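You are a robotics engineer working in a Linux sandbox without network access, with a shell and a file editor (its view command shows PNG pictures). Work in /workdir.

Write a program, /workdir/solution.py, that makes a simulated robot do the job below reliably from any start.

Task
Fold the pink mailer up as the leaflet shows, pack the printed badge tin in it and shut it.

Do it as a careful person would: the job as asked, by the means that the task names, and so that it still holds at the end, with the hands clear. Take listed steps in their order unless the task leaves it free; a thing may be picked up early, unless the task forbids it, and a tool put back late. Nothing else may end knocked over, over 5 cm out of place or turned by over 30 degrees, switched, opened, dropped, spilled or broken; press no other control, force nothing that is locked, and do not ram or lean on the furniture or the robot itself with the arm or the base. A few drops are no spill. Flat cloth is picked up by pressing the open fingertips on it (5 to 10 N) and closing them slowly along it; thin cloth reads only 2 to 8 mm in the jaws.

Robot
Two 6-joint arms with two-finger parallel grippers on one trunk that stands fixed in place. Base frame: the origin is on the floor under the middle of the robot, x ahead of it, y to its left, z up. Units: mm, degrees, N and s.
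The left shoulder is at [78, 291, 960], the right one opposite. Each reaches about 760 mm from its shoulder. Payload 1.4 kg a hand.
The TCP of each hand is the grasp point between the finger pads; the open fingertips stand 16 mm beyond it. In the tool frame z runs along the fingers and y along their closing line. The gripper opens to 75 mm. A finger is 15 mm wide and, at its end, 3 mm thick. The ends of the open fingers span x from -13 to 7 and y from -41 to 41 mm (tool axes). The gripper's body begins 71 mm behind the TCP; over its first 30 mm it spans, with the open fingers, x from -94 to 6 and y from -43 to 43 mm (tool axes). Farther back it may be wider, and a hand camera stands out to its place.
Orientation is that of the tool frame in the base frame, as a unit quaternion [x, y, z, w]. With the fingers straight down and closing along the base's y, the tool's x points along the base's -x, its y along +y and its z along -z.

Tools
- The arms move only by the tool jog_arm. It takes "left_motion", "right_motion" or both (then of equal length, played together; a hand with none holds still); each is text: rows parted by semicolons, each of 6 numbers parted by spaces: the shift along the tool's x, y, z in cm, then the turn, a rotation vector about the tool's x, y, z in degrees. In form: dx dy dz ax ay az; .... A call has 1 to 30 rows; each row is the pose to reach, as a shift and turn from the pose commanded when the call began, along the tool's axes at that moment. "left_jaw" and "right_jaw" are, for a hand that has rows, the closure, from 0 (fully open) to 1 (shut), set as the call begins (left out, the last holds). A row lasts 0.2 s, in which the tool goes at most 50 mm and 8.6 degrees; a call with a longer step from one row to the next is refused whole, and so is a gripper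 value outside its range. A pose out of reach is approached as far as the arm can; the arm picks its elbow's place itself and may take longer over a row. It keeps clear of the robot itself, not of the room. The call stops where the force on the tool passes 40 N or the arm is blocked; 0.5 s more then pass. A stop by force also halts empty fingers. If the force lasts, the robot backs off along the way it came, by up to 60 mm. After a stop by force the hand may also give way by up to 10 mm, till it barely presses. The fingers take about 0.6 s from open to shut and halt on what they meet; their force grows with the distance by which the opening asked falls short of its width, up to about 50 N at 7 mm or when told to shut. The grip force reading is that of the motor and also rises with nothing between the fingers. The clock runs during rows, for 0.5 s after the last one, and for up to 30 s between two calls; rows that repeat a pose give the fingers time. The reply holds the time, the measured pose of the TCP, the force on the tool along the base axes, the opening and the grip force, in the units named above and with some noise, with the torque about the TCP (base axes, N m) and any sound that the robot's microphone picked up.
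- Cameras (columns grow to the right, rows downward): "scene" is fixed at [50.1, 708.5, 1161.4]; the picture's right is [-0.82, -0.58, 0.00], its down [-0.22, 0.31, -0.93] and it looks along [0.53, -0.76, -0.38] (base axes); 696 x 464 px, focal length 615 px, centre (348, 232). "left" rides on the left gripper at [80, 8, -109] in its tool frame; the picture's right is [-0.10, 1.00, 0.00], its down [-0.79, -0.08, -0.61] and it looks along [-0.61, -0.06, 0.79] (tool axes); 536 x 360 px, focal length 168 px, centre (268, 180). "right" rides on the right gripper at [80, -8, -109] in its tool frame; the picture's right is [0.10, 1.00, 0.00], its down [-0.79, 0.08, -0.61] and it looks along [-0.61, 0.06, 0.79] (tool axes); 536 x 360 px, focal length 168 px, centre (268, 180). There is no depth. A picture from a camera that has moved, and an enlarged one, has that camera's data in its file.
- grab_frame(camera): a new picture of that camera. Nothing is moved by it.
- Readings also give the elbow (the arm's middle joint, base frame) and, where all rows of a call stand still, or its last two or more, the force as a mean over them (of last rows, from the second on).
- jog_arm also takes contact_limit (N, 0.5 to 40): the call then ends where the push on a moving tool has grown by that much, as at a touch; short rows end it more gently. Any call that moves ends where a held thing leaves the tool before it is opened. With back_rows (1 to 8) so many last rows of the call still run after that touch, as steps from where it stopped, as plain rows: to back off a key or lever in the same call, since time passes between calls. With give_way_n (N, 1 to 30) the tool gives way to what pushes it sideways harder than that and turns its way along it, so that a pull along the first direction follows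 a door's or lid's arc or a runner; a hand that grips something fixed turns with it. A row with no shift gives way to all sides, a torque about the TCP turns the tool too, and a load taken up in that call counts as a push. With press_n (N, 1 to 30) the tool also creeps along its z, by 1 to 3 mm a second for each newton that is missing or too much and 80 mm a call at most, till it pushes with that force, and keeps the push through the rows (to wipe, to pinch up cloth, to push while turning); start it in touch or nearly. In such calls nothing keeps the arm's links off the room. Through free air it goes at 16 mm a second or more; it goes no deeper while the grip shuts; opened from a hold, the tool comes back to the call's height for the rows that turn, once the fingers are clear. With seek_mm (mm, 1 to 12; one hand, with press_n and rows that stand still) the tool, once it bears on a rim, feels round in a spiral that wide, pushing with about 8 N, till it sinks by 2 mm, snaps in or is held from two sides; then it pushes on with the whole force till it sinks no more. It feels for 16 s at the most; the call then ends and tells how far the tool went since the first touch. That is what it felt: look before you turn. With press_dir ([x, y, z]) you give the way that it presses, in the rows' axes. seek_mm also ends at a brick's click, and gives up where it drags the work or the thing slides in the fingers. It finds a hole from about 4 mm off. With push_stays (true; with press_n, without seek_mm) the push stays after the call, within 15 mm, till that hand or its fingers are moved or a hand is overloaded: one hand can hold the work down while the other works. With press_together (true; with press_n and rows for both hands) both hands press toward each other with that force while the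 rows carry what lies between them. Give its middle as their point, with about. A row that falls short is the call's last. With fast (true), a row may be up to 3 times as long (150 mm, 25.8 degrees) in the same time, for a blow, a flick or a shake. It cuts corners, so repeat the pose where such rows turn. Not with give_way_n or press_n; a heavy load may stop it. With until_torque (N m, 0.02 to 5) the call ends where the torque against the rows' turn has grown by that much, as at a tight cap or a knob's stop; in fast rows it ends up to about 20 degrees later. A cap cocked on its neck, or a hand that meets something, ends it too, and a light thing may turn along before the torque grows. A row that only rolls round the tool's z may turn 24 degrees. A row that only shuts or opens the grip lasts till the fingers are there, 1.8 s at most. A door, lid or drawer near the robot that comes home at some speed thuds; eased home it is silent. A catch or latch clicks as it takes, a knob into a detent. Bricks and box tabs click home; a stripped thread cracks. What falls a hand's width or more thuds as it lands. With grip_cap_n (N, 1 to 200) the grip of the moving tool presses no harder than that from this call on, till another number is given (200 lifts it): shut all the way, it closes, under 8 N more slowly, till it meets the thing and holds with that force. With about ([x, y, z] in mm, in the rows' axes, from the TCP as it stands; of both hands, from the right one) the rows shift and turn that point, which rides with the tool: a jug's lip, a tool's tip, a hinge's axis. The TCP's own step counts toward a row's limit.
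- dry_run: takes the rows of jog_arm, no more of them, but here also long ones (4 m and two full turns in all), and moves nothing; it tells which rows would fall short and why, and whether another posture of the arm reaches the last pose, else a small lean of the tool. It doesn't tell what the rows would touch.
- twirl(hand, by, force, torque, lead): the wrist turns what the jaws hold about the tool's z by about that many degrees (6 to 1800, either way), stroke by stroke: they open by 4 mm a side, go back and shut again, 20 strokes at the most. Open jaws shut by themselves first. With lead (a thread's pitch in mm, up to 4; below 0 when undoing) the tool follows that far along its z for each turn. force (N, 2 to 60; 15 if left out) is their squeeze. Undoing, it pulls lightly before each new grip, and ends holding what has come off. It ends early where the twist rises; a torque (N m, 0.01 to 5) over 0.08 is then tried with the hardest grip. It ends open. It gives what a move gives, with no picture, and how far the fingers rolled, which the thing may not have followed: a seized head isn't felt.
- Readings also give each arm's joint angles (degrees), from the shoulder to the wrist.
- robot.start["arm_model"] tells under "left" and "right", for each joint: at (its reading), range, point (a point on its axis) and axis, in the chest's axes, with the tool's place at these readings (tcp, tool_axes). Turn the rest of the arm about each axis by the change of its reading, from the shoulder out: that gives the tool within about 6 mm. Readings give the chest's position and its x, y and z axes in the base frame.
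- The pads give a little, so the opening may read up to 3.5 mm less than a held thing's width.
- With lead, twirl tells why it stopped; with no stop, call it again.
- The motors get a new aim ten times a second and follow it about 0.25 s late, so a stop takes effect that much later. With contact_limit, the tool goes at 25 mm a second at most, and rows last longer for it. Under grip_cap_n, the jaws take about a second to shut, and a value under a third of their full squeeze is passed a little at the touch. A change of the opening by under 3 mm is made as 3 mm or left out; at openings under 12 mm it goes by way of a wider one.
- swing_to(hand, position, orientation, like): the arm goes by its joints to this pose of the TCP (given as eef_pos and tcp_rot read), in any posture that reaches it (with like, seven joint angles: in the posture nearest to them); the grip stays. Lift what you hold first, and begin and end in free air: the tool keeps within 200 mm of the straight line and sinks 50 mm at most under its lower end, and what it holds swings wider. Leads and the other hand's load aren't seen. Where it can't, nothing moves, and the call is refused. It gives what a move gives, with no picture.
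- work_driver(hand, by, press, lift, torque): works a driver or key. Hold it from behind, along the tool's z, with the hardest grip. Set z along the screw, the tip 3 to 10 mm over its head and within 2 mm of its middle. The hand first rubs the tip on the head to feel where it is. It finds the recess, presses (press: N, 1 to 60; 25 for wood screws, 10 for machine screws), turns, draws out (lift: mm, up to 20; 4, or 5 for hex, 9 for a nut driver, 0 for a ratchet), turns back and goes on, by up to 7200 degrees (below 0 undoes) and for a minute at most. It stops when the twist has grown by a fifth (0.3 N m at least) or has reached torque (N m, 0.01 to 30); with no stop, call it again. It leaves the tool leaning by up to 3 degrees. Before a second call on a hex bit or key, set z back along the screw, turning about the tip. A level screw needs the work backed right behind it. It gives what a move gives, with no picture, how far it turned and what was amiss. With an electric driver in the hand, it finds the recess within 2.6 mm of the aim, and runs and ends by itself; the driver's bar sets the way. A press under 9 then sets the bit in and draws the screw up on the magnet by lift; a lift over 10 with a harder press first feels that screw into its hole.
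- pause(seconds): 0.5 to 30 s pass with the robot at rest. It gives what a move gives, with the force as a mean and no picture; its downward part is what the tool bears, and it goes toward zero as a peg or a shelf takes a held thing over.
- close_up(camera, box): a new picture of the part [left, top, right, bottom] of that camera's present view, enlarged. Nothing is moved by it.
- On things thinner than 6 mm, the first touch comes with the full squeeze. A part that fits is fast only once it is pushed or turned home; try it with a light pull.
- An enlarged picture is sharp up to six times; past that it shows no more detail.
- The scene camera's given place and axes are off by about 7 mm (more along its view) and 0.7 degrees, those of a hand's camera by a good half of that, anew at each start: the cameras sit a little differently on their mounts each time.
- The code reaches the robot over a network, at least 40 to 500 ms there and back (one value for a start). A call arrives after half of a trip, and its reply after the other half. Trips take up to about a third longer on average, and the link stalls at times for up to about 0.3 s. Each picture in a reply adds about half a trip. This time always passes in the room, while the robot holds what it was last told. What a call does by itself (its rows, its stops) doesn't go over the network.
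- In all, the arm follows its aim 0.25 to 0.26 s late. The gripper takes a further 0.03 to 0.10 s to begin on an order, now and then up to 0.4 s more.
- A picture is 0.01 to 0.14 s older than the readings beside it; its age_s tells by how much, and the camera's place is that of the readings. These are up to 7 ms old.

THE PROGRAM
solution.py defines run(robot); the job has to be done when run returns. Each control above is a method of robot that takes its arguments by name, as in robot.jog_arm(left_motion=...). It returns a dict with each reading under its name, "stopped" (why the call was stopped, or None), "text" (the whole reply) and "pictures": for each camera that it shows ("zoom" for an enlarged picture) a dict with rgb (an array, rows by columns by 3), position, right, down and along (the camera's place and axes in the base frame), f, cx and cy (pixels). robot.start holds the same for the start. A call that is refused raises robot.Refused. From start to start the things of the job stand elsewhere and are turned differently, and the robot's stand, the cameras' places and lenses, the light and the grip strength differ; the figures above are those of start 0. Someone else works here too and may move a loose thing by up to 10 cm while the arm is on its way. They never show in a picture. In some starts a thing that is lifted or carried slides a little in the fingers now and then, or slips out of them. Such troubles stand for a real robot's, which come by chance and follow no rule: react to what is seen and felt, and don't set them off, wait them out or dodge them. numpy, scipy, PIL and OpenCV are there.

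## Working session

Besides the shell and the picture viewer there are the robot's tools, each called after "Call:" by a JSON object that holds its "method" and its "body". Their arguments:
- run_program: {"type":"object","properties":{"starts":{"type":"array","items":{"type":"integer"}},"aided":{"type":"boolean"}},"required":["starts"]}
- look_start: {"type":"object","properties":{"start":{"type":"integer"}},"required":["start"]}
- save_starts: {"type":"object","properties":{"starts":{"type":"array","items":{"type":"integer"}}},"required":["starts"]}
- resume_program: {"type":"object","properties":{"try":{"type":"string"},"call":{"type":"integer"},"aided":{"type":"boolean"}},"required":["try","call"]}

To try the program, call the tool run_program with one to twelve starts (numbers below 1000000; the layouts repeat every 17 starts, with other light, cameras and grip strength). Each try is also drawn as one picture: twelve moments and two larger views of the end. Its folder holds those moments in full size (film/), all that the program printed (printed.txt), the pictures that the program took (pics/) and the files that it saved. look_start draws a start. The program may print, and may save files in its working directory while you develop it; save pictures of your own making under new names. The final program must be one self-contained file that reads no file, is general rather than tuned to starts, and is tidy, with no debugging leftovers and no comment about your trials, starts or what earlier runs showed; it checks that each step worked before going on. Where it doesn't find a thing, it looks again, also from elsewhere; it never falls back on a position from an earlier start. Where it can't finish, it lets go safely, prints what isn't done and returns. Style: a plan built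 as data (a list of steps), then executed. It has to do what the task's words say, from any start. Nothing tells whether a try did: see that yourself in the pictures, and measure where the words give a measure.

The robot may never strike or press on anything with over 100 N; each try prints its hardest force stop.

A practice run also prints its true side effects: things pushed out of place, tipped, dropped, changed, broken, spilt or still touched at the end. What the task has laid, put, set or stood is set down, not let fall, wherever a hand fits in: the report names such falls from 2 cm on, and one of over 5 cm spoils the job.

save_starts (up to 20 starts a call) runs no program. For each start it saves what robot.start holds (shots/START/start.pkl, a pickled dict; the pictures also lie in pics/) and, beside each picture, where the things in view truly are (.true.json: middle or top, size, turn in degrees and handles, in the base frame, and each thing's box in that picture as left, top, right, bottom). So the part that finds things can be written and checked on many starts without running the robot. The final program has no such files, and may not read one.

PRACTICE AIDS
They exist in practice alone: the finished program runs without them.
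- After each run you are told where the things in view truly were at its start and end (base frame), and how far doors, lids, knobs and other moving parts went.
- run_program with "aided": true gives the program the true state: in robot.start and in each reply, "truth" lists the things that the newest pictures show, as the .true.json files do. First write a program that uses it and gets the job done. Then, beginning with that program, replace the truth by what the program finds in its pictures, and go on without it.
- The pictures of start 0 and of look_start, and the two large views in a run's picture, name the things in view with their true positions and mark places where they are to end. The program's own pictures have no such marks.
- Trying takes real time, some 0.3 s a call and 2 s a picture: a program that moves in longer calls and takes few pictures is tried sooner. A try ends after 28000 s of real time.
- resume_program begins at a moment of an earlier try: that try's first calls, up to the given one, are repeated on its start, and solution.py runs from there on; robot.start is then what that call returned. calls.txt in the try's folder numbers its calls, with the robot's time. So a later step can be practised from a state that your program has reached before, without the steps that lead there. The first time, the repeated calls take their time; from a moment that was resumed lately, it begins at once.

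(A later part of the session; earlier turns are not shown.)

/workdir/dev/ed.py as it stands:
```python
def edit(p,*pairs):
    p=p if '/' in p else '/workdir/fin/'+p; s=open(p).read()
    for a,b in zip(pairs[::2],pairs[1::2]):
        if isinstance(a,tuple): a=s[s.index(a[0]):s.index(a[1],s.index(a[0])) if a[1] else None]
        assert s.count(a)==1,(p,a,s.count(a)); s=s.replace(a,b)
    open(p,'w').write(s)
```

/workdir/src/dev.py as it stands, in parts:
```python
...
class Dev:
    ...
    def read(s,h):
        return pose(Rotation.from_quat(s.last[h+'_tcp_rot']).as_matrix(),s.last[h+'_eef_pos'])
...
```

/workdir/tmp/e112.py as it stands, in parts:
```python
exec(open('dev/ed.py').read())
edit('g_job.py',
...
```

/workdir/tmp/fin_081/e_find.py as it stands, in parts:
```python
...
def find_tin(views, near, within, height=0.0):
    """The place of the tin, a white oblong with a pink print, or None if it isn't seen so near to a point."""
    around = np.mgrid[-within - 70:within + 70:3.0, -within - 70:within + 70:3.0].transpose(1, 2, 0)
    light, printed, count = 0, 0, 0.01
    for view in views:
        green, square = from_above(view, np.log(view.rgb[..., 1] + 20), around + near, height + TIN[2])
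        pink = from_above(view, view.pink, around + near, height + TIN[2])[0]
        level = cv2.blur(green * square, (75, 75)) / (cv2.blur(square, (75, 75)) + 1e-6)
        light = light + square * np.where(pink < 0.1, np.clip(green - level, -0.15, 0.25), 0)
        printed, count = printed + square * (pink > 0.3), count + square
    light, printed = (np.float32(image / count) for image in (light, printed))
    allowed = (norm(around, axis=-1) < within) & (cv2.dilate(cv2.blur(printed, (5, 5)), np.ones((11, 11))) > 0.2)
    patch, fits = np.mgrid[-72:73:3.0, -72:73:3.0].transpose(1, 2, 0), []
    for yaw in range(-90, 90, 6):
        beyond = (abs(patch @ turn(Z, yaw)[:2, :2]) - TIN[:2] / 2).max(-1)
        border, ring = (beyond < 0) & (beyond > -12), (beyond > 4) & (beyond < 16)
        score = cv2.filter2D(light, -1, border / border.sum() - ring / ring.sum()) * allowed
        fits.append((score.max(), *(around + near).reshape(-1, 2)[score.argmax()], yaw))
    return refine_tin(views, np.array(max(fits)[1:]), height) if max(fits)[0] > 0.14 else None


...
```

```bash
cd /workdir; python3 - <<'E'
exec(open('dev/ed.py').read())
edit('e_find.py','np.where(pink < 0.1, np.clip','np.where(pink < 0.2, np.clip')
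E
python3 dev/mk.py >/dev/null; timeout 500 python3 dev/mock.py 2 2>&1 | tail -5; python3 dev/mk.py final; awk 'length>120' solution.py; cp solution.py tmp/final_083.py; rm -rf tmp/fin_083; cp -r fin tmp/fin_083; python3 -c "import solution"
```

```text
[array([0., 0.]), array([0., 0.])]
mock ok t=1276 calls=607
```

Call:
{"method": "run_program", "body": {"starts": [127,128,129,130,131,132,133,134,135,136,137,140]}}

```text
start 127: the program ran to its end; ended at 1481 s after 597 calls; force stops 0; side effects: none; picture: runs/083_start127/film.png
truly, at the start (base frame, mm): pink mailer middle [373.0, 115.0, 741.0], turned -54.0 degrees; printed badge tin middle [403.0, -208.0, 752.0], turned 65.0 degrees; pink mailer inside top [376.0, 118.0, 743.0], turned -54.0 degrees; pink mailer right front ear middle [375.0, -25.0, 741.0], turned to -0.0 degrees (shut 90.0, open 0.0); pink mailer left front ear middle [239.0, 159.0, 741.0], turned to -0.0 degrees (shut 90.0, open 0.0); pink mailer front wall middle [306.0, 66.0, 741.0], turned to 0.0 degrees (shut 90.0, open 0.0); pink mailer left outer wall middle [302.0, 212.0, 741.0], turned to -0.0 degrees (shut 90.0, open 0.0); pink mailer right wall top middle [462.0, -6.0, 741.0], turned to 0.0 degrees (shut 90.0, open 0.0); pink mailer right inner wall middle [479.0, -29.0, 741.0], turned to 0.0 degrees (shut 90.0, open 0.0); pink mailer right outer wall middle [444.0, 18.0, 741.0], turned to -0.0 degrees (shut 90.0, open 0.0); pink mailer left wall top middle [284.0, 236.0, 741.0], turned to 0.0 degrees (shut 90.0, open 0.0); pink mailer left inner wall middle [267.0, 260.0, 741.0], turned to 0.0 degrees (shut 90.0, open 0.0); pink mailer left back ear middle [371.0, 256.0, 741.0], turned to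 0.0 degrees (shut 90.0, open 0.0); pink mailer back wall middle [440.0, 164.0, 741.0], turned to -0.0 degrees (shut 90.0, open 0.0); pink mailer right back ear middle [507.0, 71.0, 741.0], turned to 0.0 degrees (shut 90.0, open 0.0); pink mailer left lid wing middle [447.0, 295.0, 741.0], turned to 0.0 degrees (shut 90.0, open 0.0)
truly, at the end (base frame, mm): pink mailer right wall top middle [381.0, -86.0, 795.0], turned to 89.7 degrees (shut 90.0, open 0.0); pink mailer left wall top middle [387.0, 95.0, 795.0], turned to 90.1 degrees (shut 90.0, open 0.0); pink mailer right outer wall middle [381.0, -89.0, 768.0], turned to 89.5 degrees (shut 90.0, open 0.0); pink mailer left outer wall middle [387.0, 98.0, 768.0], turned to 89.5 degrees (shut 90.0, open 0.0); pink mailer right lid wing middle [382.0, -78.0, 773.0], turned to 89.2 degrees (shut 90.0, open 0.0); pink mailer right inner wall middle [381.0, -82.0, 769.0], turned to 89.5 degrees (shut 90.0, open 0.0); pink mailer left inner wall middle [387.0, 91.0, 768.0], turned to 89.2 degrees (shut 90.0, open 0.0); pink mailer lid middle [385.0, 4.0, 792.0], turned to 91.2 degrees (shut 90.0, open 0.0); pink mailer front wall middle [327.0, 6.0, 768.0], turned to 89.3 degrees (shut 90.0, open 0.0); mailer leaflet middle [727.0, 187.0, 873.0], turned -84.0 degrees
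truly, parts that move: pink mailer right front ear turns from 90 (shut) to 0 (open) degrees: -0 at the start, -41.4 to 172 on the way, 89.5 at the end; pink mailer left front ear turns from 90 (shut) to 0 (open) degrees: -0 at the start, -41.8 to 172 on the way, 89.5 at the end; pink mailer front wall turns from 90 (shut) to 0 (open) degrees: 0 at the start, 0 to 150.5 on the way, 89.3 at the end; pink mailer left outer wall turns from 90 (shut) to 0 (open) degrees: -0 at the start, -0 to 90.5 on the way, 89.5 at the end; pink mailer right wall top turns from 90 (shut) to 0 (open) degrees: 0 at the start, -0.3 to 97.9 on the way, 89.7 at the end; pink mailer right inner wall turns from 90 (shut) to 0 (open) degrees: 0 at the start, 0 to 109.6 on the way, 89.5 at the end; pink mailer right outer wall turns from 90 (shut) to 0 (open) degrees: -0 at the start, -0 to 90.5 on the way, 89.5 at the end; pink mailer left wall top turns from 90 (shut) to 0 (open) degrees: 0 at the start, 0 to 99.3 on the way, 90.1 at the end
The mailer is folded, packed and shut.

start 128: the program ran to its end; ended at 1331 s after 586 calls; force stops 0; side effects: none; picture: runs/083_start128/film.png
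truly, at the start (base frame, mm): pink mailer middle [460.0, 217.0, 741.0], turned -99.0 degrees; printed badge tin middle [510.0, -37.0, 752.0], turned -32.0 degrees; pink mailer inside top [463.0, 216.0, 743.0], turned -99.0 degrees; pink mailer front wall middle [378.0, 230.0, 741.0], turned to 0.0 degrees (shut 90.0, open 0.0); pink mailer left front ear middle [397.0, 343.0, 741.0], turned to -0.0 degrees (shut 90.0, open 0.0); pink mailer right front ear middle [360.0, 117.0, 741.0], turned to -0.0 degrees (shut 90.0, open 0.0); pink mailer left outer wall middle [479.0, 336.0, 741.0], turned to -0.0 degrees (shut 90.0, open 0.0); pink mailer right outer wall middle [440.0, 99.0, 741.0], turned to -0.0 degrees (shut 90.0, open 0.0); pink mailer left wall top middle [484.0, 365.0, 741.0], turned to 0.0 degrees (shut 90.0, open 0.0); pink mailer right wall top middle [435.0, 69.0, 741.0], turned to 0.0 degrees (shut 90.0, open 0.0); pink mailer left inner wall middle [488.0, 394.0, 741.0], turned to 0.0 degrees (shut 90.0, open 0.0); pink mailer back wall middle [542.0, 204.0, 741.0], turned to -0.0 degrees (shut 90.0, open 0.0); pink mailer right inner wall middle [431.0, 40.0, 741.0], turned to 0.0 degrees (shut 90.0, open 0.0); pink mailer left back ear middle [559.0, 317.0, 741.0], turned to 0.0 degrees (shut 90.0, open 0.0); pink mailer right back ear middle [522.0, 91.0, 741.0], turned to 0.0 degrees (shut 90.0, open 0.0); pink mailer lid middle [622.0, 191.0, 741.0], turned to -0.0 degrees (shut 90.0, open 0.0)
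truly, at the end (base frame, mm): pink mailer middle [388.0, 4.0, 741.0], turned -94.0 degrees; pink mailer right wall top middle [381.0, -86.0, 795.0], turned to 90.0 degrees (shut 90.0, open 0.0); pink mailer left wall top middle [394.0, 94.0, 795.0], turned to 90.1 degrees (shut 90.0, open 0.0); pink mailer right outer wall middle [381.0, -90.0, 768.0], turned to 89.5 degrees (shut 90.0, open 0.0); pink mailer right lid wing middle [382.0, -78.0, 773.0], turned to 90.8 degrees (shut 90.0, open 0.0); pink mailer left outer wall middle [395.0, 97.0, 768.0], turned to 89.5 degrees (shut 90.0, open 0.0); pink mailer right inner wall middle [381.0, -83.0, 768.0], turned to 89.2 degrees (shut 90.0, open 0.0); pink mailer left inner wall middle [394.0, 90.0, 768.0], turned to 89.1 degrees (shut 90.0, open 0.0); pink mailer lid middle [388.0, 4.0, 792.0], turned to 91.3 degrees (shut 90.0, open 0.0); pink mailer front wall middle [331.0, 8.0, 768.0], turned to 89.4 degrees (shut 90.0, open 0.0)
truly, parts that move: pink mailer front wall turns from 90 (shut) to 0 (open) degrees: 0 at the start, 0 to 152.3 on the way, 89.4 at the end; pink mailer left front ear turns from 90 (shut) to 0 (open) degrees: -0 at the start, -48.7 to 172 on the way, 89.5 at the end; pink mailer right front ear turns from 90 (shut) to 0 (open) degrees: -0 at the start, -48.5 to 172 on the way, 89.5 at the end; pink mailer left outer wall turns from 90 (shut) to 0 (open) degrees: -0 at the start, -0.3 to 90.5 on the way, 89.5 at the end; pink mailer right outer wall turns from 90 (shut) to 0 (open) degrees: -0 at the start, -0 to 90.5 on the way, 89.5 at the end; pink mailer left wall top turns from 90 (shut) to 0 (open) degrees: 0 at the start, 0 to 98.4 on the way, 90.1 at the end; pink mailer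 right wall top turns from 90 (shut) to 0 (open) degrees: 0 at the start, -0.3 to 98.4 on the way, 90 at the end; pink mailer left inner wall turns from 90 (shut) to 0 (open) degrees: 0 at the start, 0 to 109.6 on the way, 89.1 at the end
The mailer is folded, packed and shut.

start 129: the program ran to its end; ended at 1253 s after 563 calls; force stops 0; side effects: none; picture: runs/083_start129/film.png
truly, at the start (base frame, mm): pink mailer middle [350.0, 52.0, 741.0], turned -93.0 degrees; printed badge tin middle [387.0, -255.0, 752.0], turned 137.0 degrees; pink mailer inside top [354.0, 52.0, 743.0], turned -93.0 degrees; pink mailer front wall middle [267.0, 56.0, 741.0], turned to 0.0 degrees (shut 90.0, open 0.0); pink mailer left outer wall middle [356.0, 172.0, 741.0], turned to -0.0 degrees (shut 90.0, open 0.0); pink mailer left front ear middle [274.0, 171.0, 741.0], turned to -0.0 degrees (shut 90.0, open 0.0); pink mailer left wall top middle [357.0, 202.0, 741.0], turned to 0.0 degrees (shut 90.0, open 0.0); pink mailer back wall middle [433.0, 48.0, 741.0], turned to -0.0 degrees (shut 90.0, open 0.0); pink mailer left back ear middle [437.0, 163.0, 741.0], turned to 0.0 degrees (shut 90.0, open 0.0); pink mailer left inner wall middle [359.0, 231.0, 741.0], turned to 0.0 degrees (shut 90.0, open 0.0); pink mailer right outer wall middle [344.0, -68.0, 741.0], turned to -0.0 degrees (shut 90.0, open 0.0); pink mailer right front ear middle [263.0, -58.0, 741.0], turned to -0.0 degrees (shut 90.0, open 0.0); pink mailer right back ear middle [426.0, -66.0, 741.0], turned to 0.0 degrees (shut 90.0, open 0.0); pink mailer right wall top middle [343.0, -98.0, 741.0], turned to 0.0 degrees (shut 90.0, open 0.0); pink mailer right inner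 wall middle [341.0, -127.0, 741.0], turned to 0.0 degrees (shut 90.0, open 0.0); pink mailer lid middle [514.0, 44.0, 741.0], turned to -0.0 degrees (shut 90.0, open 0.0)
truly, at the end (base frame, mm): pink mailer left wall top middle [398.0, 94.0, 795.0], turned to 89.9 degrees (shut 90.0, open 0.0); pink mailer right wall top middle [384.0, -86.0, 795.0], turned to 89.9 degrees (shut 90.0, open 0.0); pink mailer left outer wall middle [398.0, 97.0, 768.0], turned to 89.5 degrees (shut 90.0, open 0.0); pink mailer right outer wall middle [384.0, -90.0, 768.0], turned to 89.5 degrees (shut 90.0, open 0.0); pink mailer left inner wall middle [398.0, 90.0, 768.0], turned to 89.3 degrees (shut 90.0, open 0.0); pink mailer right lid wing middle [385.0, -78.0, 773.0], turned to 89.7 degrees (shut 90.0, open 0.0); pink mailer lid middle [391.0, 4.0, 792.0], turned to 91.4 degrees (shut 90.0, open 0.0); pink mailer front wall middle [334.0, 8.0, 768.0], turned to 89.4 degrees (shut 90.0, open 0.0); mailer leaflet middle [748.0, -20.0, 873.0], turned -89.0 degrees
truly, parts that move: pink mailer front wall turns from 90 (shut) to 0 (open) degrees: 0 at the start, 0 to 148.2 on the way, 89.4 at the end; pink mailer left outer wall turns from 90 (shut) to 0 (open) degrees: -0 at the start, -0 to 90.5 on the way, 89.5 at the end; pink mailer left front ear turns from 90 (shut) to 0 (open) degrees: -0 at the start, -33.6 to 172 on the way, 89.5 at the end; pink mailer left wall top turns from 90 (shut) to 0 (open) degrees: 0 at the start, 0 to 98.9 on the way, 89.9 at the end; pink mailer back wall turns from 90 (shut) to 0 (open) degrees: -0 at the start, -0 to 147.7 on the way, 91 at the end; pink mailer left back ear turns from 90 (shut) to 0 (open) degrees: 0 at the start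, -27.9 to 172 on the way, 89.5 at the end; pink mailer left inner wall turns from 90 (shut) to 0 (open) degrees: 0 at the start, 0 to 107.1 on the way, 89.3 at the end; pink mailer right outer wall turns from 90 (shut) to 0 (open) degrees: -0 at the start, -0 to 90.5 on the way, 89.5 at the end
The mailer is folded, packed and shut.

start 130: the program ran to its end; ended at 1568 s after 630 calls; force stops 0; side effects: none; picture: runs/083_start130/film.png
truly, at the start (base frame, mm): pink mailer middle [480.0, 286.0, 741.0], turned 61.0 degrees; printed badge tin middle [523.0, -117.0, 752.0], turned -58.0 degrees; pink mailer inside top [477.0, 288.0, 743.0], turned 61.0 degrees; pink mailer left lid wing middle [286.0, 278.0, 741.0], turned to 0.0 degrees (shut 90.0, open 0.0); pink mailer lid middle [336.0, 366.0, 741.0], turned to -0.0 degrees (shut 90.0, open 0.0); pink mailer left back ear middle [353.0, 225.0, 741.0], turned to 0.0 degrees (shut 90.0, open 0.0); pink mailer tuck flap middle [268.0, 403.0, 741.0], turned to -0.0 degrees (shut 90.0, open 0.0); pink mailer back wall middle [407.0, 326.0, 741.0], turned to -0.0 degrees (shut 90.0, open 0.0); pink mailer left outer wall middle [422.0, 181.0, 741.0], turned to -0.0 degrees (shut 90.0, open 0.0); pink mailer left wall top middle [408.0, 155.0, 741.0], turned to 0.0 degrees (shut 90.0, open 0.0); pink mailer left inner wall middle [394.0, 129.0, 741.0], turned to 0.0 degrees (shut 90.0, open 0.0); pink mailer right lid wing middle [384.0, 455.0, 741.0], turned to 0.0 degrees (shut 90.0, open 0.0); pink mailer right back ear middle [464.0, 426.0, 741.0], turned to 0.0 degrees (shut 90.0, open 0.0); pink mailer left front ear middle [496.0, 146.0, 741.0], turned to -0.0 degrees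 (shut 90.0, open 0.0); pink mailer front wall middle [553.0, 246.0, 741.0], turned to 0.0 degrees (shut 90.0, open 0.0); pink mailer right outer wall middle [538.0, 391.0, 741.0], turned to -0.0 degrees (shut 90.0, open 0.0)
truly, at the end (base frame, mm): pink mailer middle [383.0, 6.0, 741.0], turned -93.0 degrees; pink mailer right wall top middle [378.0, -84.0, 795.0], turned to 89.5 degrees (shut 90.0, open 0.0); pink mailer left wall top middle [388.0, 96.0, 795.0], turned to 89.8 degrees (shut 90.0, open 0.0); pink mailer right outer wall middle [377.0, -87.0, 768.0], turned to 89.5 degrees (shut 90.0, open 0.0); pink mailer left outer wall middle [388.0, 100.0, 768.0], turned to 89.5 degrees (shut 90.0, open 0.0); pink mailer right lid wing middle [378.0, -76.0, 773.0], turned to 88.8 degrees (shut 90.0, open 0.0); pink mailer right inner wall middle [378.0, -80.0, 769.0], turned to 89.7 degrees (shut 90.0, open 0.0); pink mailer left inner wall middle [388.0, 92.0, 769.0], turned to 89.4 degrees (shut 90.0, open 0.0); pink mailer lid middle [383.0, 6.0, 792.0], turned to 91.2 degrees (shut 90.0, open 0.0); pink mailer front wall middle [326.0, 9.0, 768.0], turned to 89.2 degrees (shut 90.0, open 0.0)
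truly, parts that move: pink mailer left lid wing turns from 90 (shut) to 0 (open) degrees: 0 at the start, 0 to 169.6 on the way, 98.4 at the end; pink mailer lid turns from 90 (shut) to 0 (open) degrees: -0 at the start, -6.3 to 91.2 on the way, 91.2 at the end; pink mailer left back ear turns from 90 (shut) to 0 (open) degrees: 0 at the start, -29 to 172 on the way, 89.5 at the end; pink mailer tuck flap turns from 90 (shut) to 0 (open) degrees: -0 at the start, -20.4 to 139.6 on the way, 88.3 at the end; pink mailer back wall turns from 90 (shut) to 0 (open) degrees: -0 at the start, -0 to 147.9 on the way, 91.2 at the end; pink mailer left outer wall turns from 90 (shut) to 0 (open) degrees: -0 at the start, -0 to 90.5 on the way, 89.5 at the end; pink mailer left wall top turns from 90 (shut) to 0 (open) degrees: 0 at the start, 0 to 98.8 on the way, 89.8 at the end; pink mailer left inner wall turns from 90 (shut) to 0 (open) degrees: 0 at the start, 0 to 106.5 on the way, 89.4 at the end
The mailer is folded, packed and shut.

start 131: the program ran to its end; ended at 1312 s after 586 calls; force stops 0; side effects: none; picture: runs/083_start131/film.png
truly, at the start (base frame, mm): pink mailer middle [409.0, 108.0, 741.0], turned -116.0 degrees; printed badge tin middle [450.0, -115.0, 752.0], turned 138.0 degrees; pink mailer inside top [413.0, 106.0, 743.0], turned -116.0 degrees; pink mailer left front ear middle [386.0, 247.0, 741.0], turned to -0.0 degrees (shut 90.0, open 0.0); pink mailer front wall middle [335.0, 144.0, 741.0], turned to 0.0 degrees (shut 90.0, open 0.0); pink mailer left outer wall middle [462.0, 216.0, 741.0], turned to -0.0 degrees (shut 90.0, open 0.0); pink mailer left wall top middle [475.0, 243.0, 741.0], turned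 to 0.0 degrees (shut 90.0, open 0.0); pink mailer left inner wall middle [487.0, 269.0, 741.0], turned to 0.0 degrees (shut 90.0, open 0.0); pink mailer right front ear middle [286.0, 40.0, 741.0], turned to -0.0 degrees (shut 90.0, open 0.0); pink mailer left back ear middle [533.0, 175.0, 741.0], turned to 0.0 degrees (shut 90.0, open 0.0); pink mailer back wall middle [484.0, 72.0, 741.0], turned to -0.0 degrees (shut 90.0, open 0.0); pink mailer right outer wall middle [357.0, 0.0, 741.0], turned to -0.0 degrees (shut 90.0, open 0.0); pink mailer right wall top middle [344.0, -27.0, 741.0], turned to 0.0 degrees (shut 90.0, open 0.0); pink mailer right back ear middle [433.0, -31.0, 741.0], turned to 0.0 degrees (shut 90.0, open 0.0); pink mailer right inner wall middle [331.0, -53.0, 741.0], turned to 0.0 degrees (shut 90.0, open 0.0); pink mailer left lid wing middle [602.0, 127.0, 741.0], turned to 0.0 degrees (shut 90.0, open 0.0)
truly, at the end (base frame, mm): pink mailer middle [387.0, 2.0, 741.0], turned -96.0 degrees; pink mailer right wall top middle [377.0, -88.0, 795.0], turned to 89.8 degrees (shut 90.0, open 0.0); pink mailer left wall top middle [396.0, 92.0, 795.0], turned to 90.2 degrees (shut 90.0, open 0.0); pink mailer right outer wall middle [377.0, -91.0, 768.0], turned to 89.5 degrees (shut 90.0, open 0.0); pink mailer right lid wing middle [379.0, -80.0, 773.0], turned to 88.8 degrees (shut 90.0, open 0.0); pink mailer left outer wall middle [397.0, 95.0, 768.0], turned to 89.5 degrees (shut 90.0, open 0.0); pink mailer right inner wall middle [378.0, -84.0, 769.0], turned to 89.5 degrees (shut 90.0, open 0.0); pink mailer left inner wall middle [396.0, 88.0, 768.0], turned to 89.1 degrees (shut 90.0, open 0.0); pink mailer lid middle [388.0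, 2.0, 792.0], turned to 91.5 degrees (shut 90.0, open 0.0); pink mailer front wall middle [330.0, 8.0, 768.0], turned to 89.4 degrees (shut 90.0, open 0.0); mailer leaflet middle [792.0, 268.0, 873.0], turned -95.0 degrees
truly, parts that move: pink mailer left front ear turns from 90 (shut) to 0 (open) degrees: -0 at the start, -31.5 to 172 on the way, 89.5 at the end; pink mailer front wall turns from 90 (shut) to 0 (open) degrees: 0 at the start, 0 to 147.6 on the way, 89.4 at the end; pink mailer left outer wall turns from 90 (shut) to 0 (open) degrees: -0 at the start, -0 to 90.5 on the way, 89.5 at the end; pink mailer left wall top turns from 90 (shut) to 0 (open) degrees: 0 at the start, 0 to 98.8 on the way, 90.2 at the end; pink mailer left inner wall turns from 90 (shut) to 0 (open) degrees: 0 at the start, 0 to 107.7 on the way, 89.1 at the end; pink mailer right front ear turns from 90 (shut) to 0 (open) degrees: -0 at the start, -30 to 172 on the way, 89.5 at the end; pink mailer left back ear turns from 90 (shut) to 0 (open) degrees: 0 at the start, -27.9 to 168.9 on the way, 89.5 at the end; pink mailer back wall turns from 90 (shut) to 0 (open) degrees: -0 at the start, -0 to 148.2 on the way, 90.9 at the end
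The mailer is folded, packed and shut.

start 132: the program ran to its end; ended at 1294 s after 577 calls; force stops 0; side effects: none; picture: runs/083_start132/film.png
truly, at the start (base frame, mm): pink mailer middle [420.0, 148.0, 741.0], turned -98.0 degrees; printed badge tin middle [464.0, -148.0, 752.0], turned -80.0 degrees; pink mailer inside top [424.0, 147.0, 743.0], turned -98.0 degrees; pink mailer left front ear middle [356.0, 273.0, 741.0], turned to -0.0 degrees (shut 90.0, open 0.0); pink mailer front wall middle [338.0, 160.0, 741.0], turned to 0.0 degrees (shut 90.0, open 0.0); pink mailer left outer wall middle [437.0, 267.0, 741.0], turned to -0.0 degrees (shut 90.0, open 0.0); pink mailer left wall top middle [442.0, 296.0, 741.0], turned to 0.0 degrees (shut 90.0, open 0.0); pink mailer left inner wall middle [446.0, 325.0, 741.0], turned to 0.0 degrees (shut 90.0, open 0.0); pink mailer right front ear middle [323.0, 46.0, 741.0], turned to -0.0 degrees (shut 90.0, open 0.0); pink mailer left back ear middle [517.0, 250.0, 741.0], turned to 0.0 degrees (shut 90.0, open 0.0); pink mailer back wall middle [503.0, 136.0, 741.0], turned to -0.0 degrees (shut 90.0, open 0.0); pink mailer right outer wall middle [403.0, 29.0, 741.0], turned to -0.0 degrees (shut 90.0, open 0.0); pink mailer right wall top middle [399.0, 0.0, 741.0], turned to 0.0 degrees (shut 90.0, open 0.0); pink mailer right back ear middle [485.0, 23.0, 741.0], turned to 0.0 degrees (shut 90.0, open 0.0); pink mailer right inner wall middle [395.0, -29.0, 741.0], turned to 0.0 degrees (shut 90.0, open 0.0); pink mailer left lid wing middle [599.0, 225.0, 741.0], turned to 0.0 degrees (shut 90.0, open 0.0)
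truly, at the end (base frame, mm): pink mailer middle [378.0, 2.0, 741.0], turned -94.0 degrees; pink mailer right wall top middle [371.0, -88.0, 795.0], turned to 89.4 degrees (shut 90.0, open 0.0); pink mailer left wall top middle [385.0, 92.0, 795.0], turned to 90.0 degrees (shut 90.0, open 0.0); pink mailer right outer wall middle [371.0, -92.0, 768.0], turned to 89.5 degrees (shut 90.0, open 0.0); pink mailer left outer wall middle [385.0, 95.0, 768.0], turned to 89.5 degrees (shut 90.0, open 0.0); pink mailer right lid wing middle [372.0, -80.0, 773.0], turned to 90.1 degrees (shut 90.0, open 0.0); pink mailer right inner wall middle [371.0, -84.0, 769.0], turned to 89.8 degrees (shut 90.0, open 0.0); pink mailer left inner wall middle [384.0, 88.0, 768.0], turned to 89.2 degrees (shut 90.0, open 0.0); pink mailer lid middle [378.0, 2.0, 792.0], turned to 91.3 degrees (shut 90.0, open 0.0); pink mailer front wall middle [321.0, 6.0, 768.0], turned to 89.3 degrees (shut 90.0, open 0.0); pink mailer back wall middle [434.0, -3.0, 768.0], turned to 91.1 degrees (shut 90.0, open 0.0)
truly, parts that move: pink mailer left front ear turns from 90 (shut) to 0 (open) degrees: -0 at the start, -53.3 to 172 on the way, 89.5 at the end; pink mailer front wall turns from 90 (shut) to 0 (open) degrees: 0 at the start, 0 to 153.8 on the way, 89.3 at the end; pink mailer left outer wall turns from 90 (shut) to 0 (open) degrees: -0 at the start, -0 to 90.5 on the way, 89.5 at the end; pink mailer left wall top turns from 90 (shut) to 0 (open) degrees: 0 at the start, 0 to 99.2 on the way, 90 at the end; pink mailer left inner wall turns from 90 (shut) to 0 (open) degrees: 0 at the start, 0 to 104.9 on the way, 89.2 at the end; pink mailer right front ear turns from 90 (shut) to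 0 (open) degrees: -0 at the start, -53.1 to 172 on the way, 89.5 at the end; pink mailer left back ear turns from 90 (shut) to 0 (open) degrees: 0 at the start, -30.1 to 171.9 on the way, 89.5 at the end; pink mailer back wall turns from 90 (shut) to 0 (open) degrees: -0 at the start, -0 to 148.5 on the way, 91.1 at the end
The mailer is folded, packed and shut.

start 133: the program ran to its end; ended at 1472 s after 577 calls; force stops 0; side effects: none; picture: runs/083_start133/film.png
truly, at the start (base frame, mm): pink mailer middle [470.0, 161.0, 741.0], turned -76.0 degrees; printed badge tin middle [520.0, -169.0, 752.0], turned 20.0 degrees; pink mailer inside top [474.0, 162.0, 743.0], turned -76.0 degrees; pink mailer left front ear middle [363.0, 252.0, 741.0], turned to -0.0 degrees (shut 90.0, open 0.0); pink mailer front wall middle [390.0, 141.0, 741.0], turned to 0.0 degrees (shut 90.0, open 0.0); pink mailer left outer wall middle [441.0, 277.0, 741.0], turned to -0.0 degrees (shut 90.0, open 0.0); pink mailer left wall top middle [434.0, 306.0, 741.0], turned to 0.0 degrees (shut 90.0, open 0.0); pink mailer left inner wall middle [427.0, 335.0, 741.0], turned to 0.0 degrees (shut 90.0, open 0.0); pink mailer left back ear middle [521.0, 292.0, 741.0], turned to 0.0 degrees (shut 90.0, open 0.0); pink mailer back wall middle [551.0, 181.0, 741.0], turned to -0.0 degrees (shut 90.0, open 0.0); pink mailer right front ear middle [418.0, 30.0, 741.0], turned to -0.0 degrees (shut 90.0, open 0.0); pink mailer right outer wall middle [499.0, 44.0, 741.0], turned to -0.0 degrees (shut 90.0, open 0.0); pink mailer right wall top middle [506.0, 15.0, 741.0], turned to 0.0 degrees (shut 90.0, open 0.0); pink mailer left lid wing middle [606.0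, 299.0, 741.0], turned to 0.0 degrees (shut 90.0, open 0.0); pink mailer right back ear middle [577.0, 69.0, 741.0], turned to 0.0 degrees (shut 90.0, open 0.0); pink mailer lid middle [629.0, 200.0, 741.0], turned to -0.0 degrees (shut 90.0, open 0.0)
truly, at the end (base frame, mm): pink mailer right wall top middle [370.0, -90.0, 795.0], turned to 89.9 degrees (shut 90.0, open 0.0); pink mailer left wall top middle [384.0, 89.0, 794.0], turned to 90.8 degrees (shut 90.0, open 0.0); pink mailer right outer wall middle [370.0, -94.0, 768.0], turned to 89.5 degrees (shut 90.0, open 0.0); pink mailer left outer wall middle [385.0, 93.0, 768.0], turned to 89.5 degrees (shut 90.0, open 0.0); pink mailer right lid wing middle [371.0, -82.0, 773.0], turned to 90.1 degrees (shut 90.0, open 0.0); pink mailer right inner wall middle [370.0, -87.0, 769.0], turned to 89.3 degrees (shut 90.0, open 0.0); pink mailer left inner wall middle [384.0, 86.0, 768.0], turned to 88.4 degrees (shut 90.0, open 0.0); pink mailer lid middle [378.0, -1.0, 792.0], turned to 91.3 degrees (shut 90.0, open 0.0); pink mailer front wall middle [320.0, 4.0, 768.0], turned to 89.4 degrees (shut 90.0, open 0.0)
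truly, parts that move: pink mailer left front ear turns from 90 (shut) to 0 (open) degrees: -0 at the start, -48 to 172 on the way, 89.5 at the end; pink mailer front wall turns from 90 (shut) to 0 (open) degrees: 0 at the start, 0 to 152.2 on the way, 89.4 at the end; pink mailer left outer wall turns from 90 (shut) to 0 (open) degrees: -0 at the start, -0 to 90.5 on the way, 89.5 at the end; pink mailer left wall top turns from 90 (shut) to 0 (open) degrees: 0 at the start, 0 to 98.3 on the way, 90.8 at the end; pink mailer left inner wall turns from 90 (shut) to 0 (open) degrees: 0 at the start, 0 to 103 on the way, 88.4 at the end; pink mailer left back ear turns from 90 (shut) to 0 (open) degrees: 0 at the start, -30 to 172 on the way, 89.5 at the end; pink mailer back wall turns from 90 (shut) to 0 (open) degrees: -0 at the start, -0 to 148.3 on the way, 91.1 at the end; pink mailer right front ear turns from 90 (shut) to 0 (open) degrees: -0 at the start, -47.7 to 172 on the way, 89.5 at the end
The mailer is folded, packed and shut.

start 134: the program ran to its end; ended at 1289 s after 580 calls; force stops 0; side effects: none; picture: runs/083_start134/film.png
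truly, at the start (base frame, mm): pink mailer middle [419.0, 141.0, 741.0], turned -99.0 degrees; printed badge tin middle [426.0, -218.0, 752.0], turned -117.0 degrees; pink mailer inside top [423.0, 141.0, 743.0], turned -99.0 degrees; pink mailer front wall middle [337.0, 154.0, 741.0], turned to 0.0 degrees (shut 90.0, open 0.0); pink mailer right front ear middle [320.0, 41.0, 741.0], turned to -0.0 degrees (shut 90.0, open 0.0); pink mailer right inner wall middle [391.0, -36.0, 741.0], turned to 0.0 degrees (shut 90.0, open 0.0); pink mailer left front ear middle [356.0, 267.0, 741.0], turned to -0.0 degrees (shut 90.0, open 0.0); pink mailer right wall top middle [395.0, -7.0, 741.0], turned to 0.0 degrees (shut 90.0, open 0.0); pink mailer right outer wall middle [400.0, 23.0, 741.0], turned to -0.0 degrees (shut 90.0, open 0.0); pink mailer left outer wall middle [437.0, 260.0, 741.0], turned to -0.0 degrees (shut 90.0, open 0.0); pink mailer left wall top middle [442.0, 289.0, 741.0], turned to 0.0 degrees (shut 90.0, open 0.0); pink mailer left inner wall middle [447.0, 318.0, 741.0], turned to 0.0 degrees (shut 90.0, open 0.0); pink mailer right back ear middle [482.0, 15.0, 741.0], turned to 0.0 degrees (shut 90.0, open 0.0); pink mailer back wall middle [501.0, 128.0, 741.0], turned to -0.0 degrees (shut 90.0, open 0.0); pink mailer left back ear middle [517.0, 242.0, 741.0], turned to 0.0 degrees (shut 90.0, open 0.0); pink mailer right lid wing middle [567.0, 15.0, 741.0], turned to 0.0 degrees (shut 90.0, open 0.0)
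truly, at the end (base frame, mm): pink mailer middle [380.0, 0.0, 741.0], turned -94.0 degrees; pink mailer right wall top middle [373.0, -90.0, 795.0], turned to 89.8 degrees (shut 90.0, open 0.0); pink mailer left wall top middle [387.0, 90.0, 795.0], turned to 90.2 degrees (shut 90.0, open 0.0); pink mailer right outer wall middle [373.0, -93.0, 768.0], turned to 89.5 degrees (shut 90.0, open 0.0); pink mailer left outer wall middle [387.0, 94.0, 768.0], turned to 89.5 degrees (shut 90.0, open 0.0); pink mailer right lid wing middle [374.0, -79.0, 773.0], turned to 96.9 degrees (shut 90.0, open 0.0); pink mailer left inner wall middle [387.0, 86.0, 768.0], turned to 89.1 degrees (shut 90.0, open 0.0); pink mailer lid middle [381.0, 0.0, 792.0], turned to 91.2 degrees (shut 90.0, open 0.0); pink mailer front wall middle [324.0, 5.0, 768.0], turned to 89.3 degrees (shut 90.0, open 0.0); pink mailer back wall middle [436.0, -4.0, 768.0], turned to 91.2 degrees (shut 90.0, open 0.0)
truly, parts that move: pink mailer front wall turns from 90 (shut) to 0 (open) degrees: 0 at the start, 0 to 149.5 on the way, 89.3 at the end; pink mailer right front ear turns from 90 (shut) to 0 (open) degrees: -0 at the start, -38.1 to 172 on the way, 89.5 at the end; pink mailer right inner wall turns from 90 (shut) to 0 (open) degrees: 0 at the start, 0 to 109 on the way, 89.4 at the end; pink mailer left front ear turns from 90 (shut) to 0 (open) degrees: -0 at the start, -38.6 to 172 on the way, 89.5 at the end; pink mailer right wall top turns from 90 (shut) to 0 (open) degrees: 0 at the start, -0.3 to 98 on the way, 89.8 at the end; pink mailer right outer wall turns from 90 (shut) to 0 (open) degrees: -0 at the start, -0 to 90.5 on the way, 89.5 at the end; pink mailer left outer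 wall turns from 90 (shut) to 0 (open) degrees: -0 at the start, -0 to 90.5 on the way, 89.5 at the end; pink mailer left wall top turns from 90 (shut) to 0 (open) degrees: 0 at the start, 0 to 98.4 on the way, 90.2 at the end
The mailer is folded, packed and shut.

start 135: the program ran to its end; ended at 1311 s after 581 calls; force stops 1, the hardest at 40 N; side effects: none; picture: runs/083_start135/film.png
truly, at the start (base frame, mm): pink mailer middle [380.0, 241.0, 741.0], turned -76.0 degrees; printed badge tin middle [387.0, -121.0, 752.0], turned -165.0 degrees; pink mailer inside top [384.0, 242.0, 743.0], turned -76.0 degrees; pink mailer left outer wall middle [352.0, 357.0, 741.0], turned to -0.0 degrees (shut 90.0, open 0.0); pink mailer left front ear middle [274.0, 333.0, 741.0], turned to -0.0 degrees (shut 90.0, open 0.0); pink mailer left wall top middle [345.0, 386.0, 741.0], turned to 0.0 degrees (shut 90.0, open 0.0); pink mailer front wall middle [300.0, 221.0, 741.0], turned to 0.0 degrees (shut 90.0, open 0.0); pink mailer left inner wall middle [338.0, 415.0, 741.0], turned to 0.0 degrees (shut 90.0, open 0.0); pink mailer right front ear middle [328.0, 110.0, 741.0], turned to -0.0 degrees (shut 90.0, open 0.0); pink mailer left back ear middle [432.0, 372.0, 741.0], turned to 0.0 degrees (shut 90.0, open 0.0); pink mailer back wall middle [461.0, 261.0, 741.0], turned to -0.0 degrees (shut 90.0, open 0.0); pink mailer right inner wall middle [423.0, 67.0, 741.0], turned to 0.0 degrees (shut 90.0, open 0.0); pink mailer right wall top middle [416.0, 95.0, 741.0], turned to 0.0 degrees (shut 90.0, open 0.0); pink mailer right outer wall middle [409.0, 124.0, 741.0], turned to -0.0 degrees (shut 90.0, open 0.0); pink mailer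 left lid wing middle [517.0, 379.0, 741.0], turned to 0.0 degrees (shut 90.0, open 0.0); pink mailer lid middle [540.0, 280.0, 741.0], turned to -0.0 degrees (shut 90.0, open 0.0)
truly, at the end (base frame, mm): pink mailer right wall top middle [370.0, -84.0, 795.0], turned to 89.7 degrees (shut 90.0, open 0.0); pink mailer left wall top middle [385.0, 96.0, 795.0], turned to 90.1 degrees (shut 90.0, open 0.0); pink mailer right outer wall middle [370.0, -87.0, 768.0], turned to 89.5 degrees (shut 90.0, open 0.0); pink mailer left outer wall middle [386.0, 99.0, 768.0], turned to 89.5 degrees (shut 90.0, open 0.0); pink mailer right lid wing middle [371.0, -76.0, 773.0], turned to 88.8 degrees (shut 90.0, open 0.0); pink mailer right inner wall middle [371.0, -80.0, 769.0], turned to 89.5 degrees (shut 90.0, open 0.0); pink mailer left inner wall middle [385.0, 92.0, 768.0], turned to 89.1 degrees (shut 90.0, open 0.0); pink mailer lid middle [379.0, 6.0, 792.0], turned to 91.5 degrees (shut 90.0, open 0.0); pink mailer front wall middle [321.0, 11.0, 768.0], turned to 89.4 degrees (shut 90.0, open 0.0); mailer leaflet middle [724.0, 70.0, 873.0], turned -97.0 degrees
truly, parts that move: pink mailer left outer wall turns from 90 (shut) to 0 (open) degrees: -0 at the start, -0 to 90.5 on the way, 89.5 at the end; pink mailer left front ear turns from 90 (shut) to 0 (open) degrees: -0 at the start, -44.9 to 172 on the way, 89.5 at the end; pink mailer left wall top turns from 90 (shut) to 0 (open) degrees: 0 at the start, 0 to 98.8 on the way, 90.1 at the end; pink mailer front wall turns from 90 (shut) to 0 (open) degrees: 0 at the start, 0 to 151.2 on the way, 89.4 at the end; pink mailer left inner wall turns from 90 (shut) to 0 (open) degrees: 0 at the start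, 0 to 107.4 on the way, 89.1 at the end; pink mailer right front ear turns from 90 (shut) to 0 (open) degrees: -0 at the start, -44.6 to 172 on the way, 89.5 at the end; pink mailer left back ear turns from 90 (shut) to 0 (open) degrees: 0 at the start, -31 to 171.6 on the way, 89.5 at the end; pink mailer back wall turns from 90 (shut) to 0 (open) degrees: -0 at the start, -0 to 148.8 on the way, 90.9 at the end
The mailer is folded, packed and shut.

start 136: the program ran to its end; ended at 1587 s after 661 calls; force stops 0; side effects: none; picture: runs/083_start136/film.png
truly, at the start (base frame, mm): pink mailer middle [453.0, 84.0, 741.0], turned -43.0 degrees; printed badge tin middle [498.0, -179.0, 752.0], turned 51.0 degrees; pink mailer inside top [455.0, 87.0, 743.0], turned -43.0 degrees; pink mailer left front ear middle [313.0, 102.0, 741.0], turned to -0.0 degrees (shut 90.0, open 0.0); pink mailer left outer wall middle [365.0, 166.0, 741.0], turned to -0.0 degrees (shut 90.0, open 0.0); pink mailer left wall top middle [343.0, 186.0, 741.0], turned to 0.0 degrees (shut 90.0, open 0.0); pink mailer left inner wall middle [321.0, 206.0, 741.0], turned to 0.0 degrees (shut 90.0, open 0.0); pink mailer front wall middle [396.0, 23.0, 741.0], turned to 0.0 degrees (shut 90.0, open 0.0); pink mailer left back ear middle [424.0, 222.0, 741.0], turned to 0.0 degrees (shut 90.0, open 0.0); pink mailer back wall middle [509.0, 145.0, 741.0], turned to -0.0 degrees (shut 90.0, open 0.0); pink mailer left lid wing middle [491.0, 274.0, 741.0], turned to 0.0 degrees (shut 90.0, open 0.0); pink mailer right front ear middle [481.0, -54.0, 741.0], turned to -0.0 degrees (shut 90.0, open 0.0); pink mailer right outer wall middle [541.0, 2.0, 741.0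], turned to -0.0 degrees (shut 90.0, open 0.0); pink mailer lid middle [564.0, 205.0, 741.0], turned to -0.0 degrees (shut 90.0, open 0.0); pink mailer right wall top middle [563.0, -18.0, 741.0], turned to 0.0 degrees (shut 90.0, open 0.0); pink mailer right back ear middle [592.0, 66.0, 741.0], turned to 0.0 degrees (shut 90.0, open 0.0)
truly, at the end (base frame, mm): pink mailer middle [381.0, -3.0, 741.0], turned -95.0 degrees; pink mailer right wall top middle [373.0, -93.0, 795.0], turned to 89.9 degrees (shut 90.0, open 0.0); pink mailer left wall top middle [389.0, 87.0, 795.0], turned to 89.8 degrees (shut 90.0, open 0.0); pink mailer right outer wall middle [372.0, -96.0, 768.0], turned to 89.5 degrees (shut 90.0, open 0.0); pink mailer right lid wing middle [374.0, -84.0, 773.0], turned to 90.7 degrees (shut 90.0, open 0.0); pink mailer right inner wall middle [373.0, -89.0, 768.0], turned to 89.3 degrees (shut 90.0, open 0.0); pink mailer left outer wall middle [389.0, 90.0, 768.0], turned to 89.5 degrees (shut 90.0, open 0.0); pink mailer left inner wall middle [389.0, 83.0, 769.0], turned to 89.4 degrees (shut 90.0, open 0.0); pink mailer lid middle [381.0, -3.0, 792.0], turned to 91.3 degrees (shut 90.0, open 0.0); pink mailer front wall middle [324.0, 2.0, 768.0], turned to 89.4 degrees (shut 90.0, open 0.0)
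truly, parts that move: pink mailer left front ear turns from 90 (shut) to 0 (open) degrees: -0 at the start, -41.7 to 172 on the way, 89.5 at the end; pink mailer left outer wall turns from 90 (shut) to 0 (open) degrees: -0 at the start, -0 to 90.5 on the way, 89.5 at the end; pink mailer left wall top turns from 90 (shut) to 0 (open) degrees: 0 at the start, 0 to 98.3 on the way, 89.8 at the end; pink mailer left inner wall turns from 90 (shut) to 0 (open) degrees: 0 at the start, 0 to 106 on the way, 89.4 at the end; pink mailer front wall turns from 90 (shut) to 0 (open) degrees: 0 at the start, 0 to 150.5 on the way, 89.4 at the end; pink mailer left back ear turns from 90 (shut) to 0 (open) degrees: 0 at the start, -28.7 to 169.6 on the way, 89.5 at the end; pink mailer back wall turns from 90 (shut) to 0 (open) degrees: -0 at the start, -0 to 148.3 on the way, 91.1 at the end; pink mailer left lid wing turns from 90 (shut) to 0 (open) degrees: 0 at the start, -1.2 to 165 on the way, 88.8 at the end
The mailer is folded, packed and shut.

start 137: the program ran to its end; ended at 1361 s after 590 calls; force stops 0; side effects: none; picture: runs/083_start137/film.png
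truly, at the start (base frame, mm): pink mailer middle [372.0, 339.0, 741.0], turned -60.0 degrees; printed badge tin middle [361.0, -11.0, 752.0], turned -26.0 degrees; pink mailer inside top [375.0, 341.0, 743.0], turned -60.0 degrees; pink mailer left wall top middle [296.0, 469.0, 741.0], turned to 0.0 degrees (shut 90.0, open 0.0); pink mailer left outer wall middle [311.0, 443.0, 741.0], turned to -0.0 degrees (shut 90.0, open 0.0); pink mailer left inner wall middle [282.0, 494.0, 741.0], turned to 0.0 degrees (shut 90.0, open 0.0); pink mailer left front ear middle [243.0, 397.0, 741.0], turned to -0.0 degrees (shut 90.0, open 0.0); pink mailer left back ear middle [385.0, 479.0, 741.0], turned to 0.0 degrees (shut 90.0, open 0.0); pink mailer front wall middle [300.0, 298.0, 741.0], turned to 0.0 degrees (shut 90.0, open 0.0); pink mailer back wall middle [444.0, 381.0, 741.0], turned to -0.0 degrees (shut 90.0, open 0.0); pink mailer left lid wing middle [464.0, 510.0, 741.0], turned to 0.0 degrees (shut 90.0, open 0.0); pink mailer right front ear middle [359.0, 199.0, 741.0], turned to -0.0 degrees (shut 90.0, open 0.0); pink mailer lid middle [514.0, 422.0, 741.0], turned to -0.0 degrees (shut 90.0, open 0.0); pink mailer right inner wall middle [462.0, 184.0, 741.0], turned to 0.0 degrees (shut 90.0, open 0.0); pink mailer right outer wall middle [432.0, 236.0, 741.0], turned to -0.0 degrees (shut 90.0, open 0.0); pink mailer right wall top middle [447.0, 210.0, 741.0], turned to 0.0 degrees (shut 90.0, open 0.0)
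truly, at the end (base frame, mm): pink mailer right wall top middle [386.0, -83.0, 795.0], turned to 90.1 degrees (shut 90.0, open 0.0); pink mailer left wall top middle [401.0, 96.0, 795.0], turned to 90.2 degrees (shut 90.0, open 0.0); pink mailer right outer wall middle [386.0, -87.0, 768.0], turned to 89.5 degrees (shut 90.0, open 0.0); pink mailer left outer wall middle [401.0, 100.0, 768.0], turned to 89.5 degrees (shut 90.0, open 0.0); pink mailer right lid wing middle [387.0, -76.0, 773.0], turned to 88.8 degrees (shut 90.0, open 0.0); pink mailer right inner wall middle [387.0, -80.0, 768.0], turned to 89.2 degrees (shut 90.0, open 0.0); pink mailer left inner wall middle [400.0, 93.0, 768.0], turned to 89.1 degrees (shut 90.0, open 0.0); pink mailer lid middle [394.0, 6.0, 792.0], turned to 91.4 degrees (shut 90.0, open 0.0); pink mailer front wall middle [337.0, 11.0, 768.0], turned to 89.4 degrees (shut 90.0, open 0.0); mailer leaflet middle [720.0, 181.0, 873.0], turned -94.0 degrees
truly, parts that move: pink mailer left wall top turns from 90 (shut) to 0 (open) degrees: 0 at the start, 0 to 98.6 on the way, 90.2 at the end; pink mailer left outer wall turns from 90 (shut) to 0 (open) degrees: -0 at the start, -0 to 90.5 on the way, 89.5 at the end; pink mailer left inner wall turns from 90 (shut) to 0 (open) degrees: 0 at the start, 0 to 108.7 on the way, 89.1 at the end; pink mailer left front ear turns from 90 (shut) to 0 (open) degrees: -0 at the start, -42.5 to 172 on the way, 89.5 at the end; pink mailer left back ear turns from 90 (shut) to 0 (open) degrees: 0 at the start, -31 to 171.6 on the way, 89.5 at the end; pink mailer front wall turns from 90 (shut) to 0 (open) degrees: 0 at the start, 0 to 150.6 on the way, 89.4 at the end; pink mailer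 back wall turns from 90 (shut) to 0 (open) degrees: -0 at the start, -0 to 148.8 on the way, 91 at the end; pink mailer left lid wing turns from 90 (shut) to 0 (open) degrees: 0 at the start, 0 to 165.2 on the way, 88.8 at the end
The mailer is folded, packed and shut.

start 140: the program ran to its end; ended at 1545 s after 668 calls; force stops 0; side effects: none; picture: runs/083_start140/film.png
truly, at the start (base frame, mm): pink mailer middle [369.0, 231.0, 741.0], turned 35.0 degrees; printed badge tin middle [361.0, -168.0, 752.0], turned 177.0 degrees; pink mailer inside top [366.0, 234.0, 743.0], turned 35.0 degrees; pink mailer left front ear middle [321.0, 98.0, 741.0], turned to -0.0 degrees (shut 90.0, open 0.0); pink mailer left inner wall middle [222.0, 128.0, 741.0], turned to 0.0 degrees (shut 90.0, open 0.0); pink mailer left wall top middle [246.0, 145.0, 741.0], turned to 0.0 degrees (shut 90.0, open 0.0); pink mailer left outer wall middle [270.0, 162.0, 741.0], turned to -0.0 degrees (shut 90.0, open 0.0); pink mailer back wall middle [321.0, 299.0, 741.0], turned to -0.0 degrees (shut 90.0, open 0.0); pink mailer left back ear middle [228.0, 232.0, 741.0], turned to 0.0 degrees (shut 90.0, open 0.0); pink mailer front wall middle [416.0, 163.0, 741.0], turned to 0.0 degrees (shut 90.0, open 0.0); pink mailer lid middle [275.0, 366.0, 741.0], turned to -0.0 degrees (shut 90.0, open 0.0); pink mailer left lid wing middle [191.0, 309.0, 741.0], turned to 0.0 degrees (shut 90.0, open 0.0); pink mailer right back ear middle [416.0, 363.0, 741.0], turned to 0.0 degrees (shut 90.0, open 0.0); pink mailer right outer wall middle [467.0, 299.0, 741.0], turned to -0.0 degrees (shut 90.0, open 0.0); pink mailer right lid wing middle [357.0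, 424.0, 741.0], turned to 0.0 degrees (shut 90.0, open 0.0); pink mailer tuck flap middle [230.0, 429.0, 741.0], turned to -0.0 degrees (shut 90.0, open 0.0)
truly, at the end (base frame, mm): pink mailer right wall top middle [379.0, -88.0, 795.0], turned to 89.8 degrees (shut 90.0, open 0.0); pink mailer left wall top middle [395.0, 92.0, 795.0], turned to 89.6 degrees (shut 90.0, open 0.0); pink mailer right outer wall middle [379.0, -91.0, 768.0], turned to 89.5 degrees (shut 90.0, open 0.0); pink mailer left outer wall middle [396.0, 95.0, 768.0], turned to 89.5 degrees (shut 90.0, open 0.0); pink mailer right lid wing middle [380.0, -80.0, 773.0], turned to 88.8 degrees (shut 90.0, open 0.0); pink mailer right inner wall middle [380.0, -84.0, 769.0], turned to 89.4 degrees (shut 90.0, open 0.0); pink mailer left inner wall middle [395.0, 88.0, 769.0], turned to 89.6 degrees (shut 90.0, open 0.0); pink mailer lid middle [388.0, 2.0, 792.0], turned to 91.3 degrees (shut 90.0, open 0.0); pink mailer front wall middle [331.0, 7.0, 768.0], turned to 89.4 degrees (shut 90.0, open 0.0); mailer leaflet middle [658.0, 223.0, 873.0], turned -100.0 degrees
truly, parts that move: pink mailer left front ear turns from 90 (shut) to 0 (open) degrees: -0 at the start, -39.2 to 172 on the way, 89.5 at the end; pink mailer left inner wall turns from 90 (shut) to 0 (open) degrees: 0 at the start, -0.1 to 109.2 on the way, 89.6 at the end; pink mailer left wall top turns from 90 (shut) to 0 (open) degrees: 0 at the start, -0.3 to 98.5 on the way, 89.6 at the end; pink mailer left outer wall turns from 90 (shut) to 0 (open) degrees: -0 at the start, -10.1 to 90.5 on the way, 89.5 at the end; pink mailer back wall turns from 90 (shut) to 0 (open) degrees: -0 at the start, -0 to 148.3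 on the way, 91.1 at the end; pink mailer left back ear turns from 90 (shut) to 0 (open) degrees: 0 at the start, -28.5 to 171.9 on the way, 89.5 at the end; pink mailer front wall turns from 90 (shut) to 0 (open) degrees: 0 at the start, 0 to 149.7 on the way, 89.4 at the end; pink mailer lid turns from 90 (shut) to 0 (open) degrees: -0 at the start, -6.7 to 91.4 on the way, 91.3 at the end
The mailer is folded, packed and shut.
```

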